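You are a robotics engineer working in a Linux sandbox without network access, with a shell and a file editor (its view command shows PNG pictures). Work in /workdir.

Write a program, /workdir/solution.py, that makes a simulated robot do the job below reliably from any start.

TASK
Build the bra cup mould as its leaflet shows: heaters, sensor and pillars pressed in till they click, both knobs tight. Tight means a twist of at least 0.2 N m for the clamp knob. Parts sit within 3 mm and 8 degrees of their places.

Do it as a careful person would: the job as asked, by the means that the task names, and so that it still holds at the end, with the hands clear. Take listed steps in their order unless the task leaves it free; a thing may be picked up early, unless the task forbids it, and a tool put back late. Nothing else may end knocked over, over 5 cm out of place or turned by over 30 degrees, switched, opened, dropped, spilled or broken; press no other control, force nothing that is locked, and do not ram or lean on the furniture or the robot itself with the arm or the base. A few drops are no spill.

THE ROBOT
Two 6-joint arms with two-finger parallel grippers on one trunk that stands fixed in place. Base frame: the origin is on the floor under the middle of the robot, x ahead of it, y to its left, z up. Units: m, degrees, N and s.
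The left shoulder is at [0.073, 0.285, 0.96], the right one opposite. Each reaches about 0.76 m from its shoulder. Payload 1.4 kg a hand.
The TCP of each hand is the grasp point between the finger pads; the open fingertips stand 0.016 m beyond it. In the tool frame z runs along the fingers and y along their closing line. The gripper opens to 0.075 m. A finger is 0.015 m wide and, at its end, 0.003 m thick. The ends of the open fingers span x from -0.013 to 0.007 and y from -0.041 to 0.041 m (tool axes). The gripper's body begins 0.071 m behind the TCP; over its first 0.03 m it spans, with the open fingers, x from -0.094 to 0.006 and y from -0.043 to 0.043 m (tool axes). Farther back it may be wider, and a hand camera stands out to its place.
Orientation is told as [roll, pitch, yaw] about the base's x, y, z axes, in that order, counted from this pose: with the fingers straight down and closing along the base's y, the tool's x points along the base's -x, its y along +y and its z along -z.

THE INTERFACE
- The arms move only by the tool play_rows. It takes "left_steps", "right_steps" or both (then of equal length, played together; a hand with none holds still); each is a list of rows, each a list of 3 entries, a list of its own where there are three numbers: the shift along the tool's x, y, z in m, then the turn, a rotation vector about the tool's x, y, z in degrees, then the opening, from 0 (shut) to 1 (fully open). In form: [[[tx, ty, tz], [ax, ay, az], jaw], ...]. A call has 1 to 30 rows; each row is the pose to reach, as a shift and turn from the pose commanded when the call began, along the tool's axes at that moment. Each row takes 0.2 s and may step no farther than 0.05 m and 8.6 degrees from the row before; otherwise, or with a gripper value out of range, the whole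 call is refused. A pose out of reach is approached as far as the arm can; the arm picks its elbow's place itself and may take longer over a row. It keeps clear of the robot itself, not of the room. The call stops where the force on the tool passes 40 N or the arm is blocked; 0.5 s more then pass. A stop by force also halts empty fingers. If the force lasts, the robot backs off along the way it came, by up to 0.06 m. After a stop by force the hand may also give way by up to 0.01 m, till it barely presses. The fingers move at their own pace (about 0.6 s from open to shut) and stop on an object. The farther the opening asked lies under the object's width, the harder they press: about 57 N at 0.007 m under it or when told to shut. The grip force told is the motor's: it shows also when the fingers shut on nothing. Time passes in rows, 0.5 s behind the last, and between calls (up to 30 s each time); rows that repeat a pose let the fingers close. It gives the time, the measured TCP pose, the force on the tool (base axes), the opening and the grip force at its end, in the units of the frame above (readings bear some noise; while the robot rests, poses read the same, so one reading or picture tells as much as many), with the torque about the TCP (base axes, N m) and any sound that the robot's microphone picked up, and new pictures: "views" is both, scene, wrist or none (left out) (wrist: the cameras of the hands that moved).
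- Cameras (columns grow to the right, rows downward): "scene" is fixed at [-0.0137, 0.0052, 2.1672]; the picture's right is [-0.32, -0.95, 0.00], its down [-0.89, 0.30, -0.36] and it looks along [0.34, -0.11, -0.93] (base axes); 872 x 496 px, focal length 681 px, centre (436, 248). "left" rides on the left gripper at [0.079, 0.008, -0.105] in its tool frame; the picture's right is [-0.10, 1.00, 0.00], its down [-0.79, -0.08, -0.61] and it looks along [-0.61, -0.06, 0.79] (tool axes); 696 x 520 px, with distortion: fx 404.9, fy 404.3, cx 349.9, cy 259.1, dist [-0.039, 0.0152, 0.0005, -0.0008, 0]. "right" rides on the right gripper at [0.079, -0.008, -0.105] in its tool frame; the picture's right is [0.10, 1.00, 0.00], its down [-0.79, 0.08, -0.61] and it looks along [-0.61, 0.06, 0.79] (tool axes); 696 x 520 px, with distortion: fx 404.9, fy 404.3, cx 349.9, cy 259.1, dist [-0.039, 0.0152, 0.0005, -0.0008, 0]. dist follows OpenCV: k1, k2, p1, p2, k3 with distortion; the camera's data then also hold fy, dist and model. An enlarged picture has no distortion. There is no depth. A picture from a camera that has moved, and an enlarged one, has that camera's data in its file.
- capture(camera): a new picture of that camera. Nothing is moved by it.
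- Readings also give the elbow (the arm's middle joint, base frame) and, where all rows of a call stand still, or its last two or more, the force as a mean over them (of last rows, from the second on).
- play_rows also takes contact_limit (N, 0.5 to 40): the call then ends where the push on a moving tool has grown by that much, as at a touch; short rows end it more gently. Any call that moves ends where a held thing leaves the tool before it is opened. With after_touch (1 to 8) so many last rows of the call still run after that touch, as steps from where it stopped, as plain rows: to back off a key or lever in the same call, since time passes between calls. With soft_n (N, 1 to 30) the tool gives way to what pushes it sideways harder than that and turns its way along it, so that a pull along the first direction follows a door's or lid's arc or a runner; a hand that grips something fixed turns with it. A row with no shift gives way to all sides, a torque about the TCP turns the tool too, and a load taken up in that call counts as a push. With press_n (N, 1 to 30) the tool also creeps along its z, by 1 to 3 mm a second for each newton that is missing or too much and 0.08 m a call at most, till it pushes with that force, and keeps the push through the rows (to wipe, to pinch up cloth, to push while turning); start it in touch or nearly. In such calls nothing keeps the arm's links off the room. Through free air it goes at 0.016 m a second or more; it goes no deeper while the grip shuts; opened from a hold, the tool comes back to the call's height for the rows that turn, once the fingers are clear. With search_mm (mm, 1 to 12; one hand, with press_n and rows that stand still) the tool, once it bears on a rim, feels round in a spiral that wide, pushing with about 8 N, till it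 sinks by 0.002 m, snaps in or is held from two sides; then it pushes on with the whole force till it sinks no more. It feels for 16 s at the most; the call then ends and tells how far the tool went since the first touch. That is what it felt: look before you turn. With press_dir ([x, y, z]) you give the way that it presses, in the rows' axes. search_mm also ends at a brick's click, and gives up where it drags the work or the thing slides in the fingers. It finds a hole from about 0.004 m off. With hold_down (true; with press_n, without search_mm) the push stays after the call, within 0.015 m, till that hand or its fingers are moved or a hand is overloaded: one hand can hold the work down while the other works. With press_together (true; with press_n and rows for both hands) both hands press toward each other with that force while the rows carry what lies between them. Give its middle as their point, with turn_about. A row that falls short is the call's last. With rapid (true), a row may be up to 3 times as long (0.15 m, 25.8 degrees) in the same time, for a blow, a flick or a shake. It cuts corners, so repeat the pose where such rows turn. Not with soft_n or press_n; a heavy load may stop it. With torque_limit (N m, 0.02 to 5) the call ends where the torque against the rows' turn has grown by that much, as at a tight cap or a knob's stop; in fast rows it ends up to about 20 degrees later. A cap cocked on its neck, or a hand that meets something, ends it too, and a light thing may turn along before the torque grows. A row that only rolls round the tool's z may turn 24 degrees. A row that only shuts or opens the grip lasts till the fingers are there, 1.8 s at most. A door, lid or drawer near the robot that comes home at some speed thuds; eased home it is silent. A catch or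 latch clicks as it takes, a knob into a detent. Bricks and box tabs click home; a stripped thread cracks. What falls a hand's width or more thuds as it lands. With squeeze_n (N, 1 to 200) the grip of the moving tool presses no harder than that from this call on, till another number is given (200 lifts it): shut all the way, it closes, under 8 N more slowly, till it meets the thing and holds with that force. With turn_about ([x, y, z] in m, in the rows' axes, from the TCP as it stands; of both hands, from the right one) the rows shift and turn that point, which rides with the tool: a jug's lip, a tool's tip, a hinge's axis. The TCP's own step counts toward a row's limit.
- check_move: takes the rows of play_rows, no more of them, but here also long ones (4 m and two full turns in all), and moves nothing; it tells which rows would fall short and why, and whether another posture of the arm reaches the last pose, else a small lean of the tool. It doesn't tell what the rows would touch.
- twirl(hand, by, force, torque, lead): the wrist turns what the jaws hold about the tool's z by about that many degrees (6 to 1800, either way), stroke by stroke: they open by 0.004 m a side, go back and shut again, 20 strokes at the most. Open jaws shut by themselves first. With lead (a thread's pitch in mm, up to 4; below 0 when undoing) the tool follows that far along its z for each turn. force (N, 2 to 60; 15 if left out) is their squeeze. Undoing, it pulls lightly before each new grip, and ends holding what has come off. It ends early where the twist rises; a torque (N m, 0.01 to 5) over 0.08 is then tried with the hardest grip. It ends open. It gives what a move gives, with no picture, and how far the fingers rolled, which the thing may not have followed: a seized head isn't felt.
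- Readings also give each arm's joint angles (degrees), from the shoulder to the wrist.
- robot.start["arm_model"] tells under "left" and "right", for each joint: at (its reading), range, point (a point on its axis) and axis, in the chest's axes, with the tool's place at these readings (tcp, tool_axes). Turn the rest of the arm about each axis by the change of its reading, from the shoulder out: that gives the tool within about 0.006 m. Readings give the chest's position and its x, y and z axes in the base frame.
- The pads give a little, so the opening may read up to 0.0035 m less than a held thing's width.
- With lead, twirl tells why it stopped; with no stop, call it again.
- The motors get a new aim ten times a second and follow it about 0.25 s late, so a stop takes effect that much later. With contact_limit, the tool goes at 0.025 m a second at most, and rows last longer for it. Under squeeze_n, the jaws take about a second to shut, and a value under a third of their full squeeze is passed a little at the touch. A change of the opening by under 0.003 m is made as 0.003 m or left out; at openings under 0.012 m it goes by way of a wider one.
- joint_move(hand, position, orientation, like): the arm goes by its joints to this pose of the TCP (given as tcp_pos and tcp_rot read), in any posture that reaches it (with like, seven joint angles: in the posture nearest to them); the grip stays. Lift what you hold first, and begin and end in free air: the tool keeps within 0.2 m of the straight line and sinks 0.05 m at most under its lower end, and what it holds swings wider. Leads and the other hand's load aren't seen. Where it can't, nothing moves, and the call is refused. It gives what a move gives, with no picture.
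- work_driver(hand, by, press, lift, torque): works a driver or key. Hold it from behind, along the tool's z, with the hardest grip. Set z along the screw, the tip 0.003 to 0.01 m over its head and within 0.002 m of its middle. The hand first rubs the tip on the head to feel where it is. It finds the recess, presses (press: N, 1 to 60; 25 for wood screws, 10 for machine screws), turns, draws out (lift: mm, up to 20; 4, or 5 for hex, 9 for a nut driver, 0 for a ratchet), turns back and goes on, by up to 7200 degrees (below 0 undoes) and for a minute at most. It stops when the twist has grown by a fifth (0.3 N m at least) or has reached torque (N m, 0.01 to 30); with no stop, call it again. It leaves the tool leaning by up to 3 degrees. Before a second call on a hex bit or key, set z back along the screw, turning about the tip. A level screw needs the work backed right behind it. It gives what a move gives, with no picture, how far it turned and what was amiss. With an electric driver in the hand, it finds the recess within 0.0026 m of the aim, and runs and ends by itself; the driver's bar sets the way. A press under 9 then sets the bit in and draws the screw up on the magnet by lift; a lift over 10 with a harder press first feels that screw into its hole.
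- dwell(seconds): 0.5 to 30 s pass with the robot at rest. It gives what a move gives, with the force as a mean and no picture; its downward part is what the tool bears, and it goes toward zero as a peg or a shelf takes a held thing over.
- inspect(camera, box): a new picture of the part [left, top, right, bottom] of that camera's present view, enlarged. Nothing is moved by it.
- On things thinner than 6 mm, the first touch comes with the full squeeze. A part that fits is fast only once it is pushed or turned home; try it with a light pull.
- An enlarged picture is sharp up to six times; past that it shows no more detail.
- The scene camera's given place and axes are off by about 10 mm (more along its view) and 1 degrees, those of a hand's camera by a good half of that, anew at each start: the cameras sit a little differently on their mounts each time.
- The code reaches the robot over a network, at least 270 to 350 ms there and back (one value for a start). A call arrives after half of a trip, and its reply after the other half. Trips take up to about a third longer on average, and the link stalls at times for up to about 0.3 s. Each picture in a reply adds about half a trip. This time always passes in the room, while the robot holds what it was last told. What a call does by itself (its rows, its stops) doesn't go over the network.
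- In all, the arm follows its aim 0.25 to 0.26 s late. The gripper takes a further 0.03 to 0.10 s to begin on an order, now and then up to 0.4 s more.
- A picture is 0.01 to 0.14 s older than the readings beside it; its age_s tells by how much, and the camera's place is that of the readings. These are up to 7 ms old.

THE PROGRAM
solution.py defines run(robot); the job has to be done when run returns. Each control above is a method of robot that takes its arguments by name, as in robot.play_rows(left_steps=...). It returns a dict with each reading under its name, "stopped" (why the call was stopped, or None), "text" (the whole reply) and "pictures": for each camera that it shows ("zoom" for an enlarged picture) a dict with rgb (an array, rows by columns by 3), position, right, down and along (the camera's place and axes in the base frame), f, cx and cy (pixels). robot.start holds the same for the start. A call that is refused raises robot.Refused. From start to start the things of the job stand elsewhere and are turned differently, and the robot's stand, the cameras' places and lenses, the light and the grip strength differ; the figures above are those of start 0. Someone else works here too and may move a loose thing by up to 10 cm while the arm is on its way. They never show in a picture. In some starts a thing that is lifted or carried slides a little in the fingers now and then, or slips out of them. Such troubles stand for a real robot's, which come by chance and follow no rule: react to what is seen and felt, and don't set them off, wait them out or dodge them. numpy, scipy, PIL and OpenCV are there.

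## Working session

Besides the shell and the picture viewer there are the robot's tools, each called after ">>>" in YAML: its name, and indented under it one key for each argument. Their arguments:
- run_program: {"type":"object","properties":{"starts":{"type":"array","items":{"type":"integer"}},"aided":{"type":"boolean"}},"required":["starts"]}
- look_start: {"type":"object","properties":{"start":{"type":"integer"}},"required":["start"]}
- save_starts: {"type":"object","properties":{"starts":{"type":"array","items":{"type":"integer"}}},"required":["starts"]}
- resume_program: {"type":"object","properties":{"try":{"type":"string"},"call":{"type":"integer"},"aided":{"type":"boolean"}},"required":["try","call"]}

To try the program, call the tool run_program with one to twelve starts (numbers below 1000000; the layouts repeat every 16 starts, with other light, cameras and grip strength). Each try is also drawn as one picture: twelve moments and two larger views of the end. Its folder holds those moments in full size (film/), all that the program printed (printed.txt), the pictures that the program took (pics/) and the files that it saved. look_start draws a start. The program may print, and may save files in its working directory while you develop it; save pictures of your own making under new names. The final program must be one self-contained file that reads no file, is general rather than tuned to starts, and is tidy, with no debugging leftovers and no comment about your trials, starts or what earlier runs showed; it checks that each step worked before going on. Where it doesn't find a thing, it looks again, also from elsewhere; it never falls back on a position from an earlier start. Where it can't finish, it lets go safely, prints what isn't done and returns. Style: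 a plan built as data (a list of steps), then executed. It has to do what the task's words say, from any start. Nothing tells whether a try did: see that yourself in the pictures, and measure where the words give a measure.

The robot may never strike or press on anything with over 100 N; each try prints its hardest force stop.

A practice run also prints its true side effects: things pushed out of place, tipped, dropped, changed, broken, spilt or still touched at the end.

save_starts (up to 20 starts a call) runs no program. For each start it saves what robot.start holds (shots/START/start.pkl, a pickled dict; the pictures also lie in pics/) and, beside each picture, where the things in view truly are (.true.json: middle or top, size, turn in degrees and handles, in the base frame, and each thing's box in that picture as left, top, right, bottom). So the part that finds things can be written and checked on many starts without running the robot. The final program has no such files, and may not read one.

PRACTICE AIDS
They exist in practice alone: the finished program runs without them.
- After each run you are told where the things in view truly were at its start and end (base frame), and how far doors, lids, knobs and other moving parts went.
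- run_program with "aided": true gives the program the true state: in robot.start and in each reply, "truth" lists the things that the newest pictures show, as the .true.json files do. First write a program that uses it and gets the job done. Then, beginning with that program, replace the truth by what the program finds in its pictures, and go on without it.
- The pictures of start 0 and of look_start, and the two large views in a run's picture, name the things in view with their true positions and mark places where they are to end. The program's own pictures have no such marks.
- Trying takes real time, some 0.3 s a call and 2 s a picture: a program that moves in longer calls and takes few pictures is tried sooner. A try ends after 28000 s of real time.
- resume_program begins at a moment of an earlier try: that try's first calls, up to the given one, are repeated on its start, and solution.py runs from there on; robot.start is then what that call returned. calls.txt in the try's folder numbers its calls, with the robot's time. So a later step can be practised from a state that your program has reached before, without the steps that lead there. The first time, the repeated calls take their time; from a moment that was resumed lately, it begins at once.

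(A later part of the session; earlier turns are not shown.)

```bash
cd /workdir; cat dev/src/70_planning.py dev/src/82_room.py
```

```text
# ------------------------------------------------------------------ choosing grasps

BACK = shift(z=-0.055)
HOVER = 0.022
LEG_COST = 2.5
NO_ZONE = np.zeros((0, 4))


def zone_gaps(solids, zone):
    """How far each ball of a zone is from some solids."""
    return solids.distance(zone[:, :3]) - zone[:, 3]


def within_reach(bench, spots):
    """Which spots of the table lie near an arm, and not behind the plate or the rack."""
    walls = sum((rack.solids for rack in bench.loose(RACK)), bench.mould.solids)
    eyes = [np.r_[arm.base[:2, 3], TABLE + 0.01] for arm in bench.arms]
    return np.any([(np.linalg.norm(spots - eye, axis=1) < 0.58) & ~walls.hide(spots + 0.01 * Z, eye) for eye in eyes], 0)


def table_places(bench, thing, rest, keep_off):
    """Bare spots of the table where a thing may rest in a certain way, the roomiest first."""
    kind, spots = thing.kind, bench.spots
    others, low = bench.solids([thing]), keep_off[keep_off[:, 2] - keep_off[:, 3] < TABLE + 0.06]
    flawed = (bench.bare <= 0) & ((thing.solids.distance(spots) > 0.025) | (kind is FRAME))
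    gaps = np.min([others.distance(spots + 0.012 * Z, 0.1), others.distance(spots + 0.05 * Z, 0.1),
                   cKDTree(low[:, :2]).query(spots[:, :2])[0] - 0.005,
                   cKDTree(spots[flawed & (bench.on_table(spots, 0.02) | kind.round)]).query(spots)[0] + 0.015], 0)
    middles = spots[bench.on_table(spots, 0.033) & ~flawed & within_reach(bench, spots) & (gaps > 0.02)]
    rolls = rest[1] == 90
    headings = np.arange(0, 360 if kind.round else 180, 30 if rolls else 360 if kind.round else 10) * DEG
    poses = shift(*middles.T)[:, None] @ rot("z", headings)
    hull = np.unique(np.round(apply(rest_pose(*rest), skin(kind.shape.solids, 0.03))[:, :2], 2), axis=0)
    room = gaps[cKDTree(spots).query(apply(poses, np.c_[hull, np.zeros(len(hull))]))[1]].min(2)
    room[room <= 0.012] = 0
    while room.size and room.max() > 0.012:
        best = np.minimum(room, 0.06).mean(1).argmax()
        for T, gap in zip(poses[best], room[best]):
            may_roll_off = rolls and not bench.on_table(apply(T, np.outer([-0.1, 0.1], Y))).all()
            if gap > 0.012:
                yield Place(T @ rest_pose(*rest), cost=2 * np.exp(-gap / 0.02) + 1.5 * may_roll_off + 4 * (kind is PILLAR))
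        room[np.linalg.norm(middles - middles[best], axis=1) < 0.1 - 0.3 * kind.size] = 0


def free_places(bench, thing, keep_off=NO_ZONE, hosts=()):
    """Places where a thing may be put down for a while: on the table, or in free holes."""
    kind = thing.kind
    rests = {kind.rests[0], nearest_rest(kind, thing.pose)} if kind.small else kind.rests[:1]
    places = [place for rest in rests for place in table_places(bench, thing, rest, keep_off)]
    for host in [*bench.loose(RACK), *bench.loose(DIE_RACK), *hosts]:
        if (host.kind, kind) in SEATS:
            places += [replace(seat, cost=0.8) for seat in bench.seats(host, kind)
                       if np.all(zone_gaps(kind.shape.solids.at(seat.pose), keep_off) > 5 * MM)]
    return places


def sunk_depth(thing):
    """How far a thing has to be lifted till it is free of what it may sit in."""
    return SEATS[thing.host.kind, thing.kind][2] * MM + 2 * MM if thing.host else 0.02 * (thing.kind is DIE)


def stations(tools, depth):
    """The tool's poses at a place, drawn back from it, and lifted off it."""
    return np.array([tools, tools @ BACK, raised(tools, depth + HOVER)])


def reach_costs(arm, tools, depths, least=3 * DEG):
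    """What it costs an arm to work with its tool at these poses, whatever stands round them."""
    costs = np.full(tools.shape[:-2], np.inf)
    tilt = np.arccos(np.clip(-tools[..., 2, 2], -1, 1))
    corners = np.c_[arm.given_mount[:3, 3], (0, 0.008, 0.012), (0, -0.008, 0.012), (-0.093, 0.02, -0.051), (-0.093, -0.02, -0.051)]
    hopeful = ((tilt < 63 * DEG) & (tools[..., 2, 3] + np.min(tools[..., 2, :3] @ corners, -1) > TABLE)
               & (np.linalg.norm(tools[..., :2, 3] - arm.base[:2, 3], axis=-1) < 0.76))
    depths = np.broadcast_to(depths, costs.shape)[hopeful]
    room = arm.room(arm.solve(stations(tools[hopeful], depths))).min(0)
    flat_view = np.maximum(0, (tools[hopeful] @ arm.mount)[:, 2, 2] + 0.5)
    costs[hopeful] = np.where(room > least, np.exp(-room / (8 * DEG)) + np.where(depths > 0, 1.0, 0.3)
                              * ((tilt[hopeful] / (45 * DEG)) ** 2 + flat_view), np.inf)
    return costs


def room_costs(bench, arm, thing, grasp, tools, depth, margin=1.5 * MM):
    """What it costs to work with the tool at these poses among all that stands there."""
    costs = reach_costs(arm, tools, depth, (3 if margin else 0.5) * DEG)
    balls = hand_balls(arm, grasp.opening)
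    costs[np.min(tools[:, 2, :3] @ balls[:, :3].T - balls[:, 3], 1) + tools[:, 2, 3] < TABLE - 2.7 * MM + margin] = np.inf
    hopeful = np.flatnonzero(np.isfinite(costs))
    if len(hopeful):
        tools = tools[hopeful]
        poses = np.r_[stations(tools, depth), [tools @ shift(z=-0.025), raised(tools, depth / 2 + 0.008)]]
        gaps = clearance(arm, arm.solve(poses.reshape(-1, 4, 4)), bench.obstacles(arm, [thing]), balls).reshape(len(poses), -1).min(0)
        costs[hopeful] += np.where(gaps > margin - 0.7 * MM, 2.5 * np.exp(-np.maximum(gaps, 0) / (3.5 * MM)), np.inf)
    return costs


def makeshift_grasps(bench, thing, count=5000):
    """A few grasps, drawn by chance, that just get hold of a small thing where it is awkward to reach."""
    kind, axis, lying = thing.kind, thing.pose[:3, 2], abs(thing.pose[2, 2]) < 0.5
    heading, tilt, roll = bench.chance.uniform([-180, 0, -32], [180, 60, 32], (count, 3)).T * DEG
    tools = tool_axes(heading, tilt, roll * lying)
    along, climbs = np.abs(tools[:, :3, 1] @ axis), np.abs(tools[:, 2, :3]).T
    widths = 2 * kind.radius * np.sqrt(1 - along ** 2) + kind.length * along
    openings = np.round(widths + bench.chance.choice([9 * MM, 14 * MM], count), 3)
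    spots = np.where(along > 0.8, kind.length / 2, kind.middle) if lying else kind.length / 2 + np.sign(axis[2]) * (kind.length / 2 - 5 * MM)
    points = thing.pose[:3, 3] + np.outer(spots * np.ones(count), axis)
    bites = np.minimum((points[:, 2] - TABLE - 6 * MM * climbs[0] - (openings / 2 + 3 * MM) * climbs[1] + 2 * MM * climbs[1]) / climbs[2], 6 * MM)
    tools = shift(*points.T) @ tools @ shift(-1 * MM, 0, bites - 16 * MM)
    fees = 1 + 3 * climbs[1] + 2 * along * np.sqrt(1 - along ** 2) - 100 * bites
    grasps = []
    for arm in bench.arms:
        costs = np.where((bites > 0) & (openings < FULL_OPENING), fees + reach_costs(arm, tools, 0.0), np.inf)
        hopeful = np.flatnonzero(np.isfinite(costs))
        for k in hopeful[np.argsort(costs[hopeful] + bench.chance.uniform(0, 1, len(hopeful)))][:200]:
            grasp = Grasp(inverse(thing.pose) @ tools[k], widths[k], openings[k], fees[k] + 1, firm=False)
            if len(grasps) < 12 and np.isfinite(room_costs(bench, arm, thing, grasp, tools[k, None], 0.0)[0]):
                grasps.append(grasp)
    return grasps


@dataclass
class Leg:
    """The first carry on a thing's way to one of some goals.

    stands tell the whole way: for each taking and each putting the arm, the grasp and the place.
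    """
    thing: Thing
    goals: list
    stands: list
    spin: np.ndarray
    cost: float

    def __post_init__(self):
        self.arm, self.grasp, self.place = self.stands[1]
        self.last = len(self.stands) == 2

    def zones(self):
        """For each stand, balls that fill the room which the hand and the thing need there."""
        for number, (arm, grasp, place) in enumerate(self.stands):
            balls = hand_balls(arm, grasp.opening)
            load = skin(self.thing.kind.shape.solids.at(place.pose)) if number else np.zeros((0, 3))
            yield np.vstack([np.c_[apply(T, balls[:, :3]), balls[:, 3]] for T in stations(place.tool(grasp), place.depth)]
                            + [np.c_[load, np.zeros(len(load))]])


def plan_leg(bench, thing, goals, stops=(), makeshifts=()):
    """The first leg of the cheapest way that takes a thing to one of the goals, perhaps by way of stops."""
    kind, grasps = thing.kind, [*thing.kind.grasps, *makeshifts]
    places = [Place(thing.pose, sunk_depth(thing)), *goals, *stops]
    poses, depths, fees = (np.array([getattr(place, name) for place in places]) for name in ("pose", "depth", "cost"))
    tools = poses[:, None, None] @ (kind.spins @ np.array([grasp.pose for grasp in grasps])[:, None])
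    ways = list(itertools.product(bench.arms, grasps))
    costs = np.concatenate([reach_costs(arm, tools, depths[:, None, None]) for arm in bench.arms], 1)
    costs[np.ix_((np.abs(poses[:, 2, 2] - poses[0, 2, 2]) > 0.5) | (depths > 0), [not grasp.firm for _, grasp in ways])] = np.inf
    turns = np.linalg.norm(tools[..., :3, :3] - tools[:1, :, :1, :3, :3], axis=(3, 4))
    costs += np.tile(2 * turns * np.array([[not grasp.firm] for grasp in grasps]), (1, 2, 1))
    whims = np.random.default_rng(bench.setbacks).uniform(0, min(0.4 * bench.setbacks, 1.5), len(ways))
    way_fees = LEG_COST + np.array([grasp.cost for _, grasp in ways]) + whims
    is_goal = np.array([False] + [True] * len(goals) + [False] * len(stops))
    checked = set()
    for _ in range(600):
        best, ahead = costs.min(2), np.where(is_goal, 0.0, np.inf)
        for _ in range(4):
            arrival = best + (ahead + fees)[:, None]
            departure = best + arrival[1:].min(0) + way_fees
            ahead = np.where(is_goal, 0.0, departure.min(1))
        if not np.isfinite(ahead[0]):
            return None
        chain, at = [], 0
        while not is_goal[at] and len(chain) < 8:
            way = departure[at].argmin()
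            chain += [(at, way), (at := 1 + arrival[1:, way].argmin(), way)]
        if checked.issuperset(chain):
            log("plan", kind.name, round(ahead[0], 1), len(checked), " ".join(f"{at}{ways[w][0].side[0]}{w % len(grasps)}:{best[at, w]:.1f}" for at, w in chain))  # dev
            spins = [kind.spins[costs[link].argmin()] for link in chain]
            stands = [(*ways[way], places[at].spun(spin)) for (at, way), spin in zip(chain, spins)]
            return Leg(thing, goals, stands, spins[0], ahead[0])
        for at, way in set(chain) - checked:
            costs[at, way] = room_costs(bench, ways[way][0], thing, ways[way][1], tools[at, way % len(grasps)], depths[at])
            checked.add((at, way))
    return None


def cheapest(legs):
    return min(filter(None, legs), key=lambda leg: leg.cost, default=None)


def plan_carry(bench, things, goals):
    """The first leg that takes one of the things toward a goal: straight there, unless that is awkward."""
    leg = cheapest(plan_leg(bench, thing, goals) for thing in things if goals)
    if goals and (leg is None or leg.cost > 2 * LEG_COST + 1.5):
        hosts = [bench.mould] if goals[0].host is bench.mould and things[0].kind in SNAPS else []
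        stops = {thing: free_places(bench, thing, hosts=hosts) for thing in things}
        leg = cheapest(plan_leg(bench, thing, goals, stops[thing]) for thing in things)
        if leg is None:
            leg = cheapest(plan_leg(bench, thing, goals, stops[thing], makeshift_grasps(bench, thing))
                           for thing in things if thing.kind.small and not thing.host)
    return leg
# ------------------------------------------------------------------ making room


def move(bench, things, choices, keep_off=NO_ZONE, depth=0):
    """Take one of the things to a goal, by way of stops and making room where needed; give that thing.

    choices gives lists of goals, the best list first.
    """
    for _ in range(12):
        leg = next(filter(None, (plan_carry(bench, things, goals) for goals in choices())), None)
        if leg is None and depth < 3:
            leg = make_room(bench, things, choices, keep_off, depth)
        elif leg is None:
            break
        if leg:
            things = [leg.thing]
            if carry(bench, leg):
                return leg.thing
    raise Trouble(f"the {things[0].kind.name} does not get to its place")


def move_aside(bench, thing, keep_off=NO_ZONE, depth=0):
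    move(bench, [thing], lambda: [free_places(bench, thing, keep_off)], keep_off, depth)


def make_room(bench, things, choices, keep_off, depth):
    """Shift one thing that bars the way, a small one rather than a large one; where none does, give the leg."""
    parts = [thing for thing in bench.things if thing.kind in PARTS and not (thing.placed or thing.done)]
    small, racks = [part for part in parts if part.kind.small], bench.loose(RACK)
    for movable in (small, small + racks, parts + racks):
        legs = []
        for thing in things:
            with bench.supposing([other for other in movable if other not in (thing, thing.host)]):
                legs.append(plan_carry(bench, [thing], choices()[-1]))
        leg = cheapest(legs)
        if leg:
            break
    else:
        raise Trouble(f"no grasp takes a {things[0].kind.name} to its place")
    zones, others = list(leg.zones()), [other for other in movable if other not in (leg.thing, leg.thing.host)]
    keep_off = np.vstack([keep_off, *zones])
    for zone in zones:
        gaps = {other: zone_gaps(other.solids, zone).min() for other in others}
        log("room", leg.thing.kind.name, {o.kind.name + str(k): round(g / MM) for k, (o, g) in enumerate(gaps.items()) if g < 6 * MM})  # dev
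        if any(gaps.get(rack, 1.0) < 2 * MM for rack in racks):
            return shift_rack(bench, racks[0], zone, keep_off, depth)
        if min(gaps.values(), default=1.0) < 2 * MM:
            return move_aside(bench, min(gaps, key=gaps.get), keep_off, depth + 1)
    return leg


def dragged(T, point, way):
    """The pose in which the rack ends when a point of it is led along a way."""
    for step in [way / 8] * 8:
        lever = (point - T[:3, 3]) * [1, 1, 0]
        T = shift(*point + step) @ rot("z", np.cross(lever, step)[2] / (0.07 ** 2 + lever @ lever)) @ shift(*-point) @ T
        point = point + step
    return T


def shift_rack(bench, rack, zone, keep_off, depth):
    """Drag the rack out of a zone by one of its pillars, so little that it stays at its place."""
    small = [thing for thing in bench.things if thing.kind.small and not thing.host]
    fixed, hull = bench.solids([rack, *bench.guests(rack), *small]), skin(RACK.shape.solids, 0.012)
    least = min(fixed.distance(apply(rack.pose, hull)).min(), 4 * MM)
    options = []
    for pillar in bench.guests(rack):
        for heading, length in itertools.product(np.arange(0, 360, 30) * DEG, (0.02, 0.032, 0.045, 0.06, 0.075)):
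            way = length * np.array([np.cos(heading), np.sin(heading), 0])
            T = dragged(rack.pose, pillar.middle, way)
            off, sweep = difference(T, bench.rack_home), apply(between(rack.pose, T, 3), hull).reshape(-1, 3)
            if (pillar.kind is PILLAR and np.linalg.norm(off[:2]) < 0.038 and abs(off[5]) < 20 * DEG
                    and fixed.distance(sweep).min() >= least):
                gap = min(zone_gaps(RACK.shape.solids.at(T), zone).min(), 0.015)
                swept = [thing for thing in small if thing.solids.distance(sweep).min()
                         < min(6 * MM, thing.solids.distance(apply(rack.pose, hull)).min() - MM)]
                options.append((gap - 0.003 * len(swept) - 0.05 * length, gap, pillar, way, swept, sweep))
    for _, gap, pillar, way, swept, sweep in sorted(options, key=lambda option: -option[0])[:12]:
        with bench.supposing(set(bench.guests(rack)) - {pillar}):
            arrives = plan_leg(bench, pillar, [Place(raised(shift(*way) @ pillar.pose, 0.0))])
        leg = arrives and plan_leg(bench, pillar, [Place(pillar.pose)])
        if leg and gap > zone_gaps(rack.solids, zone).min() + MM:
            log("drag", (way / MM).round(), "gap", round(gap / MM, 1), "swept", len(swept))  # dev
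            for thing in swept:
                move_aside(bench, thing, np.r_[keep_off, np.c_[sweep, np.zeros(len(sweep))]], depth + 1)
            return drag(bench, leg, way)
    raise Trouble("the rack can not be shifted out of the way")


def drag(bench, leg, way):
    """Lead a pillar along a way while it stands in the rack, and look where the rack has got to."""
    leg = approach(bench, leg)
    arm, rack, start = leg.arm, leg.thing.host, leg.thing.middle
    seize(leg)
    rack.lost, tool = True, arm.tool
    try:
        poses = between(tool, shift(*way) @ tool, int(np.linalg.norm(way) / 0.004))
        arm.push(poses, 3, unit(way))
    finally:
        bench.set_pose(rack, dragged(rack.pose, start, (arm.tool - tool)[:3, 3] * [1, 1, 0]))
        release(arm, Place(inverse(rack.pose) @ leg.thing.pose, host=rack))
    bench.locate(rack)


def fetch_strays(bench):
    """Fetch the parts that no hand would get at any more once their turn has come."""
    built = []
    for kind in PARTS:
        built += [Thing(kind, seat.pose) for seat in bench.seats(bench.mould, kind)]
        for thing in bench.loose(kind) if kind.small else ():
            with bench.supposing([other for other in bench.things if other.kind.small and other is not thing and not other.done], built):
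                easy = (thing.host or any(np.isfinite(room_costs(bench, arm, thing, grasp, thing.pose @ kind.spins @ grasp.pose, 0.0, 5 * MM).min())
                                          for arm in bench.arms for grasp in kind.grasps) or len(makeshift_grasps(bench, thing)) > 10)
            if not easy:
                log("stray", kind.name, (thing.middle / MM).round())  # dev
                move_aside(bench, thing)
```

```bash
cd /workdir; cat dev/src/30_arm.py dev/src/50_motion.py
```

```text
# ------------------------------------------------------------------ the arms

SHOULDER, UPPER_ARM, FOREARM, WRIST, HAND_LENGTH, HAND_OFFSET = 0.02, 0.264, 0.2522, 0.074, 0.1663, 0.044
ELBOW_BEND = 13.76 * DEG
JOINT_RANGE = np.array([[-146, -86.8, 4, -86.8, -86.8, -116.8], [171, 116.8, 174, 86.8, 86.8, 116.8]]) * DEG
STIFFNESS = np.array([80.0, 80.0, 80.0, 10.0, 10.0, 10.0])
FRICTION = np.array([0.24, 0.85, 0.6, 0.4, 0.46, 0.42]) * DEG
AIM_NOISE = 0.35 * DEG
GEAR_GIVE = np.array([0.05, 0.07, 0.03, 0.4, 0.2, 0.0]) * DEG
GEAR_PLAY = np.array([0.2, 0.0, 0.0, 0.08, 0.07, 0.07]) * DEG
PLAY_TORQUE = np.array([0.2, 0.2, 0.2, 0.04, 0.04, 0.04])
LINK_MASSES = np.array([1.24, 0.85, 0.46, 0.35, 0.55])
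# How far off may be: the base's place and turn, the joint zeros, the camera's place and turn.
ERROR_SIZES = np.repeat([20 * MM, 1.5 * DEG, 3 * DEG, 3 * DEG, 7 * MM, 0.4 * DEG], 3)
FULL_OPENING = 0.075
FOLDED = np.array([0, -40, 100, 76, 0, 0]) * DEG


def link_frames(q):
    """Frames at the shoulder, the elbow, the two wrist joints and the TCP, in the arm's base."""
    q = np.moveaxis(q, -1, 0)
    shoulder = rot("z", q[0]) @ shift(SHOULDER) @ rot("y", q[1])
    elbow = shoulder @ shift(z=UPPER_ARM) @ rot("y", q[2] - ELBOW_BEND)
    pitch = elbow @ shift(z=FOREARM) @ rot("y", q[3] + ELBOW_BEND)
    yaw = pitch @ shift(z=WRIST) @ rot("x", q[4])
    return shoulder, elbow, pitch, yaw, yaw @ rot("z", q[5]) @ shift(HAND_OFFSET, 0, HAND_LENGTH)


def forward(q):
    return link_frames(q)[-1]


def backward(T):
    """Joint angles for TCP poses in the arm's base; not a number where out of reach."""
    wrist = (T @ shift(-HAND_OFFSET, 0, -HAND_LENGTH))[..., :3, 3]
    heading = np.arctan2(wrist[..., 1], wrist[..., 0])
    turned = rot("z", -heading) @ T
    pitch = np.arctan2(turned[..., 0, 2], turned[..., 2, 2]) % (2 * np.pi)
    yaw = -np.arcsin(np.clip(turned[..., 1, 2], -1, 1))
    rolled = rot("x", -yaw) @ rot("y", -pitch) @ turned
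    out = np.hypot(wrist[..., 0], wrist[..., 1]) - SHOULDER - WRIST * np.sin(pitch)
    up = wrist[..., 2] - WRIST * np.cos(pitch)
    cosine = (out ** 2 + up ** 2 - UPPER_ARM ** 2 - FOREARM ** 2) / (2 * UPPER_ARM * FOREARM)
    bend = np.arccos(np.where(np.abs(cosine) < 1, cosine, np.nan))
    lift = np.arctan2(out, up) - np.arctan2(FOREARM * np.sin(bend), UPPER_ARM + FOREARM * np.cos(bend))
    return np.stack([heading, lift, bend + ELBOW_BEND, pitch - lift - bend - ELBOW_BEND, yaw,
                     np.arctan2(rolled[..., 1, 0], rolled[..., 0, 0])], -1)


def joint_axes(q):
    """A point on each joint's axis, the axes, and the TCP pose."""
    shoulder, elbow, pitch, yaw, tcp = link_frames(q)
    points = np.array([np.zeros(3)] + [T[:3, 3] for T in (shoulder, elbow, pitch, yaw, yaw)])
    return points, np.array([Z, shoulder[:3, 1], elbow[:3, 1], pitch[:3, 1], yaw[:3, 0], yaw[:3, 2]]), tcp


def jacobian(q):
    points, axes, tcp = joint_axes(q)
    return np.c_[np.cross(axes, tcp[:3, 3] - points), axes].T


def holding_torque(q):
    """The torques with which the motors bear the arm's own weight."""
    p, axes, tcp = joint_axes(q)
    centres = np.array([(p[1] + p[2]) / 2, 0.45 * p[2] + 0.55 * p[3], 0.2 * p[3] + 0.8 * p[4], p[4],
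                        p[4] + tcp[:3, :3] @ [0.005, 0, 0.085]])
    arms = np.cross(centres[None] - p[:, None], 9.81 * Z) * LINK_MASSES[:, None]
    return np.triu(np.einsum("jmk,jk->jm", arms, axes), -1).sum(1)


def gear_slip(q, command):
    """How far the links trail what the motors read."""
    torque = STIFFNESS * (command - q) + holding_torque(q)
    return GEAR_GIVE * torque + GEAR_PLAY * np.tanh(torque / PLAY_TORQUE)


class Arm:
    """One arm: its calibrated kinematics, and moves that allow for its friction and softness.

    Joint angles are those of the links; only `motors` and `command` are as the motors read them.
    """

    def __init__(self, robot, side):
        self.robot, self.side = robot, side
        self.sign = 1 if side == "right" else -1
        self.mirror = np.array([self.sign, 1, 1, 1, self.sign, self.sign])
        self.limits = np.sort(JOINT_RANGE * self.mirror, 0)
        self.given_base = shift(0.06, -0.3 * self.sign, 0.96)
        self.errors, self.views = np.zeros(18), []
        self.read(robot.start)
        self.given_mount = inverse(self.given_base @ forward(self.motors)) @ given_place(robot.start["pictures"][side])
        self.command = self.motors.copy()
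        self.opening = FULL_OPENING
        self.lags = np.array([-FRICTION, FRICTION])
        self.rising = np.ones(6, bool)
        self.rest, self.table_tone = FOLDED, np.zeros(3)
        self.held = self.grasp = self.seized = self.origin = None
        self.loaded = self.lost = False
        self.heard = ""

    def read(self, reply):
        angles = np.delete(reply[self.side + "_joint angles"], 2) - np.array([0, 0, 0, 0, 90, 0])
        axes = Rotation.from_euler("xyz", reply[self.side + "_tcp_rot"], degrees=True).as_matrix()
        tcp = pose(reply[self.side + "_tcp_pos"], axes) @ rot("y", np.pi)
        self.motors = np.nanmean([angles * DEG * self.mirror, backward(inverse(self.given_base) @ tcp)], 0)
        self.width = reply[self.side + "_width"]
        self.reply = reply

    def call(self, control, **arguments):
        try:
            self.read(getattr(self.robot, control)(**arguments))
        except self.robot.Refused as refusal:
            raise Trouble(f"the {self.side} arm refused a move: {refusal}") from refusal
        self.heard += str(self.reply.get("heard") or "")
        return self.reply

    @property
    def base(self):
        return moved(self.given_base, self.errors[:6])

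    @property
    def joints(self):
        return self.motors + self.errors[6:12] - gear_slip(self.motors, self.command)

    @property
    def tool(self):
        return self.base @ forward(self.joints)

    @property
    def mount(self):
        return moved(self.given_mount, self.errors[12:])

    def solve(self, T):
        return backward(inverse(self.base) @ T)

    def room(self, q):
        """The least angle left to a joint's limit; below zero where out of reach."""
        motors = q - self.errors[6:12]
        room = np.minimum(motors - self.limits[0], self.limits[1] - motors)
        room[..., 2] = np.minimum(room[..., 2], np.minimum(q[..., 2], motors[..., 2]) - ELBOW_BEND - 12 * DEG)
        return np.nan_to_num(room.min(-1), nan=-1.0)

    def calibrate(self, place):
        """Refit the arm's errors, given where its camera truly is now."""
        self.views.append((self.motors - gear_slip(self.motors, self.command), place))
        joints, places = map(np.array, zip(*self.views))

        def misfit(sizes):
            errors = sizes * ERROR_SIZES
            camera = moved(self.given_base, errors[:6]) @ forward(joints + errors[6:12]) @ moved(self.given_mount, errors[12:])
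            off = difference(camera @ shift(z=0.2), places @ shift(z=0.2))
            return np.r_[(off / np.repeat([0.5 * MM, 0.12 * DEG], 3)).ravel(), sizes]

        self.errors = least_squares(misfit, self.errors / ERROR_SIZES, loss="soft_l1", f_scale=2.0).x * ERROR_SIZES

    def resync(self):
        """Make the commanded pose known again, by an absolute move to where the arm is."""
        T = self.given_base @ forward(self.motors)
        angles = Rotation.from_matrix((T @ rot("y", np.pi))[:3, :3]).as_euler("xyz", degrees=True)
        command = self.motors.copy()
        with contextlib.suppress(Trouble):
            self.call("joint_move", hand=self.side, position=T[:3, 3].tolist(), orientation=angles.tolist())
            self.command, self.lost = command, False

    def send(self, commands, **options):
        """Play motor commands as rows, split where they are too long."""
        steps, last = [], self.command
        for command in np.clip(commands, self.limits[0] + 0.3 * DEG, self.limits[1] - 0.3 * DEG):
            command[2] = max(command[2], ELBOW_BEND + 4 * DEG)
            for count in range(1, 80):
                part = np.linspace(last, command, count + 1)
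                poses = forward(part)
                twists = difference(poses[1:], poses[:-1])
                if (np.linalg.norm(twists.reshape(-1, 2, 3), axis=2) < [0.045, 8 * DEG]).all():
                    break
            steps += list(part[1:])
            last = command
        while steps:
            twists = difference(inverse(forward(self.command)) @ forward(np.array(steps[:30])), np.eye(4))
            rows = [[t[:3].tolist(), (t[3:] / DEG).tolist(), self.opening / FULL_OPENING]
                    for t in itertools.takewhile(lambda t: np.linalg.norm(t[3:]) < 160 * DEG, twists)]
            self.call("play_rows", **{self.side + "_steps": rows}, **options)
            self.command, steps = steps[len(rows) - 1], steps[len(rows):]
            if self.reply["stopped"] or "short by" in self.reply["text"]:
                self.command, self.lost = self.motors.copy(), True
                raise Trouble(f"the {self.side} arm was stopped: {self.reply['stopped'] or 'out of reach'}")

    def burden(self, q):
        """The wrench with which the tool bears what it carries."""
        if not self.loaded:
            return np.zeros(6)
        weight = 9.81 * self.held.kind.mass * Z
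        lever = forward(q)[:3, :3] @ (inverse(self.grasp.pose) @ shift(z=self.held.kind.middle))[:3, 3]
        return np.r_[weight, np.cross(lever, weight)]

    def follow(self, path, wrench=np.zeros(6), learn=True, opening=None, **options):
        """Lead the links along joint angles, pushing with a wrench (or one for each point), once the fingers have an opening.

        Each motor that has to move is told to go farther by the lag that its friction causes. In free
        air the lag is learnt from where the arm comes to rest.
        """
        last, commands = self.joints, []
        if opening is not None:
            self.opening, commands = opening, [self.command]
        idle = np.abs(path - last).max(0) < 0.17 * DEG
        for q, push in zip(path, np.broadcast_to(wrench, (len(path), 6))):
            self.rising = np.where(np.abs(q - last) > 0.15 * DEG, q > last, self.rising)
            last = np.where(np.abs(q - last) > 0.15 * DEG, q, last)
            lag = np.where(idle, self.lags.mean(0), np.where(self.rising, self.lags[1], self.lags[0]))
            lag = lag + jacobian(q).T @ (push + self.burden(q)) / STIFFNESS
            commands.append(q - self.errors[6:12] + gear_slip(q, q + lag) + lag)
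        self.send(np.array(commands), **options)
        if learn:
            miss = np.clip(path[-1] - self.joints, -2 * DEG, 2 * DEG)
            miss = 0.5 * miss - 0.35 * np.clip(miss, -AIM_NOISE, AIM_NOISE)
            self.lags += miss * np.where([~self.rising, self.rising], 1.0, 0.7)
            middle = np.clip(self.lags.mean(0), -4 * DEG, 4 * DEG)
            half = np.clip((self.lags[1] - self.lags[0]) / 2, 0.5 * FRICTION, 1.6 * FRICTION)
            self.lags = np.array([middle - half, middle + half])

    def reach(self, poses):
        path = self.solve(poses)
        if self.room(path).min() < -0.5 * DEG:
            raise Trouble(f"the {self.side} arm does not reach")
        return path

    def line(self, T, step=0.015, **options):
        """Move the tool straight to a pose."""
        twist = difference(T, self.tool)
        count = int(max(np.linalg.norm(twist[:3]) / step, np.linalg.norm(twist[3:]) / (5 * DEG))) + 1
        self.follow(self.reach(between(self.tool, T, count)), **options)

    def push(self, poses, forces, way=-Z, **options):
        """Lead the tool through poses where it may touch things, with a force at each; tell whether nothing stopped it."""
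        path = self.reach(np.array(poses))
        try:
            self.follow(path, np.outer(np.broadcast_to(forces, len(path)), np.r_[way, 0, 0, 0]), learn=False, **options)
        except Trouble:
            return False
        return True

    def relax(self):
        """Stop pushing, and bear no load."""
        self.loaded = False
        calm = self.motors + self.lags.mean(0)
        with contextlib.suppress(Trouble):
            self.send(np.linspace(self.command, calm, 2 + int(np.abs(calm - self.command).max() / (3 * DEG)))[1:])

    def miss(self, T):
        """How far the fingers are from a pose."""
        twist = difference(T, self.tool)
        return np.linalg.norm(twist[:3]) + 0.02 * np.linalg.norm(twist[3:])

    def settle(self, T, tolerance=1.5 * MM, tries=3):
        for _ in range(tries):
            if self.miss(T) < tolerance:
                break
            self.line(T)

    def grip(self, opening, **options):
        self.opening = float(np.clip(opening, 0, FULL_OPENING))
        self.send(np.array([self.command]), **options)
        return self.width

    def look(self):
        return Picture.of(self.robot.capture(camera=self.side)["pictures"][self.side], self.tool @ self.mount, self.table_tone)

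    def zoom(self, corners):
        """An enlarged picture of a part of what the camera sees."""
        data = self.robot.inspect(camera=self.side, box=[float(v) for v in corners])["pictures"]["zoom"]
        given = self.given_base @ forward(self.motors) @ self.given_mount
        return Picture.of(data, self.tool @ self.mount @ inverse(given) @ given_place(data), self.table_tone)
# ------------------------------------------------------------------ moving clear of things

# A finger in slices along the tool's z: from, to, back edge, front edge and thickness, in mm.
FINGER_SLICES = np.array([(16, 11, -4, 7, 3.5), (11, 4, -8, 7, 5), (4, -6, -13, 8, 8), (-6, -18, -20, 9, 11),
                          (-18, -30, -29, 10, 15), (-30, -42, -42, 12, 19), (-42, -51, -64, 13, 22),
                          (-51, -66, -93, 15, 26)])


def hand_solids(opening):
    """Fingers and gripper body in the tool frame."""
    solids = box((-0.094, 0.018), (-0.05, 0.05), (-0.1, -0.066))
    for high, low, back, front, thick in FINGER_SLICES * MM:
        for sense in (-1, 1):
            solids += box((back, front), sorted([sense * opening / 2, sense * (opening / 2 + thick)]), (low, high))
    return solids


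def camera_solids(arm):
    return box((-0.01, 0.01), (-0.01, 0.01), (-0.024, 0)).at(arm.given_mount)


def arm_solids(arm, q, hand):
    """Boxes round an arm's links and its camera, with those of its hand."""
    shoulder, elbow, pitch, yaw, tcp = (arm.base @ T for T in link_frames(q))
    thick = (-0.036, 0.036)
    return (box(thick, thick, (0, UPPER_ARM + 0.03)).at(shoulder) + box((-0.06, 0.036), thick, (-0.03, FOREARM + 0.03)).at(elbow)
            + box(thick, thick, (-0.03, WRIST + 0.03)).at(pitch) + box((-0.03, 0.03), (-0.03, 0.03), (-0.03, 0.07)).at(yaw)
            + (hand + camera_solids(arm) + box((-0.02, 0.08), (-0.012, 0.012), (-0.13, -0.112))).at(tcp))


def berth(arm, q):
    """The room round an arm that the other one keeps out of."""
    solids = arm_solids(arm, q, box((-0.094, 0.018), (-0.055, 0.055), (-0.1, 0.01)))
    return Solids(solids.poses, solids.halves + 0.05, solids.rounds)


def skin(solids, spacing=9 * MM):
    """Points that cover the surface of some solids."""
    points = []
    for T, half, is_round in zip(solids.poses, solids.halves, solids.rounds):
        local = np.stack(grid(*[np.linspace(-1, 1, int(2 * h / spacing) + 2) for h in half]), 1)
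        local = local[np.abs(local).max(1) > 0.999]
        if is_round:
            local[:, :2] = unit(local[:, :2]) * np.abs(local[:, :2]).max(1, keepdims=True)
        points.append(apply(T, local * half))
    return np.concatenate(points)


@lru_cache(maxsize=64)
def hand_balls(arm, opening):
    """Balls (x, y, z, radius) in the tool frame that cover the hand and its camera with a margin."""
    points = np.unique(np.round(skin(hand_solids(opening), 14 * MM) / (2 * MM)), axis=0, return_index=True)[1]
    points = skin(hand_solids(opening), 14 * MM)[points]
    camera = camera_solids(arm)
    rod = np.linspace(camera.poses[0, :3, 3], [-0.02, 0, -0.122], 9)[1:]
    motor = np.linspace([-HAND_OFFSET, 0, -0.11], [-HAND_OFFSET, 0, -HAND_LENGTH], 4)
    return np.vstack([np.c_[group, np.broadcast_to(radius, len(group))] for group, radius in (
        (points, np.clip(-0.03 * points[:, 2], 0, 3 * MM)), (skin(camera, 0.02), 2.5 * MM), (rod, 0.012), (motor, 0.036))])


def laden_balls(arm, opening):
    """The hand's balls with those of the thing that it holds."""
    if not arm.held:
        return hand_balls(arm, opening)
    load = skin(arm.held.kind.shape.solids.at(inverse(arm.grasp.pose)), max(9 * MM, arm.held.kind.size / 6))
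    return np.r_[hand_balls(arm, opening), np.c_[load, np.zeros(len(load))]]


def lowest(arm, q, balls):
    """The height of the lowest of the tool's balls, for each q."""
    tcp = arm.base @ forward(q)
    return np.min(tcp[..., 2, :3] @ balls[:, :3].T - balls[:, 3], -1) + tcp[..., 2, 3]


def clearance(arm, q, solids, balls):
    """The least gap between the arm with these balls on its tool and the solids, for each q."""
    _, elbow, pitch, yaw, tcp = (arm.base @ T for T in link_frames(q))
    links = np.stack([yaw[:, :3, 3]] + [pitch[:, :3, 3] * (1 - k) + elbow[:, :3, 3] * k for k in (0, 0.2, 0.4, 0.6)], 1)
    points = np.concatenate([apply(tcp, balls[:, :3]), links], 1)
    radii = np.r_[balls[:, 3], np.full(links.shape[1], 0.04)]
    gaps = np.empty(points.shape[:2])
    for group, far in ((radii < 0.01, 0.035), (radii >= 0.01, 0.07)):
        gaps[:, group] = solids.distance(points[:, group], far) - radii[group]
    return gaps.min(1)


def joint_path(corners, stride=0.03):
    """Joint angles through some corners, in even steps that ease off at both ends."""
    weights = np.array([0.55, 0.55, 0.4, 0.3, 0.3, 0.25])
    lengths = np.r_[0, np.cumsum(np.linalg.norm(np.diff(corners, axis=0) * weights, axis=1) + 1e-9)]
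    count = int(lengths[-1] / stride) + 2
    even = np.arange(1, count + 1) / count
    along = lengths[-1] * (even - np.sin(2 * np.pi * even) / (2 * np.pi) * min(1.0, 6 / count))
    return np.stack([np.interp(along, lengths, column) for column in np.transpose(corners)], 1)


def route(arm, start, goal, solids, balls, chance):
    """A joint path that keeps clear, by lifting at the shoulder, folding the arm or swerving on the way."""
    def detours(q):
        lifted = [q - [0, angle * DEG, 0, 0, 0, 0] for angle in (0, 5, 11, 20)]
        return lifted + [q + share * (arm.rest - q) * [0, 1, 1, 1, 1, 0] for share in (0.5, 1.0)]

    ends, ups, downs = np.array([start, goal]), detours(start), detours(goal)
    pairs = sorted(itertools.product(range(6), repeat=2), key=sum)
    ways = [[ups[a], downs[b]] for a, b in pairs] + [[ups[a], arm.rest, downs[b]] for a, b in pairs[:10]]
    ways += [[ups[a], (ups[k] + downs[k]) / 2 + chance.normal(size=6) * (8 + 3 * k) * DEG, downs[b] + chance.normal(size=6) * 2 * b * DEG]
             for a, b, k in chance.integers([6, 6, 5], size=(400, 3)) // np.repeat([[2, 2, 1], [1, 1, 1]], 200, 0)]
    end_gaps, end_heights = clearance(arm, ends, solids, balls) - 2 * MM, lowest(arm, ends, balls) - 3 * MM
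    best, best_merit = None, -np.inf
    for count, way in enumerate(ways):
        handicap = count * 0.1 * MM
        if best_merit >= -handicap or count > 100 and best is not None:
            break
        corners = np.array([start, *way, goal])
        path = joint_path(corners, 0.014)
        away = np.linalg.norm(forward(path)[:, None, :3, 3] - forward(ends)[:, :3, 3], axis=2)
        spare = (lowest(arm, path, balls) - np.minimum((end_heights + 0.5 * np.maximum(away - 0.02, 0)).min(1), TABLE + 0.07)).min()
        if spare > max(best_merit + handicap, -0.01) and arm.room(corners).min() >= min(0.0, arm.room(ends).min()):
            gaps = clearance(arm, path, solids, balls)
            least, ample = ((gaps - np.minimum((end_gaps + slope * away).min(1), 0.02)).min() for slope in (0.2, 0.45))
            if least > -0.01 and min(spare, ample, 0.0) - handicap > best_merit:
                best, best_merit = joint_path(corners), min(spare, ample, 0.0) - handicap
    return best


def viewpoints(arm, targets, distances, slants, solids, chance):
    """Joint angles, drawn by chance, from which the camera sees a target a little above the fingertips."""
    count = 6000
    heading, spin = chance.uniform(-np.pi, np.pi, (2, count))
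    cameras = (shift(*chance.choice(targets, count).T) @ tool_axes(heading, chance.uniform(*slants, count) * DEG, spin)
               @ shift(z=-chance.uniform(*distances, count)) @ rot("x", -14 * DEG))
    q = arm.solve(cameras @ inverse(arm.mount))
    q = q[arm.room(q) > 6 * DEG][:150]
    balls = hand_balls(arm, FULL_OPENING)
    return q[(clearance(arm, q, solids, balls) > 0.025) & (lowest(arm, q, balls) > TABLE + 0.05)]


def watching_posture(arm, point):
    """A folded posture in which the camera sees a point well above the fingers."""
    def misfit(q):
        x, y, z = apply(inverse(arm.base @ forward(q) @ arm.mount), point[None])[0]
        return np.r_[np.arctan2([x, y], z) / (2 * DEG) + [0, 8], (q - FOLDED) / ([10, 5, 5, 4, 15, 30] * np.array(DEG))]

    return least_squares(misfit, FOLDED, bounds=arm.limits + arm.errors[6:12] + [[4 * DEG], [-4 * DEG]]).x
```

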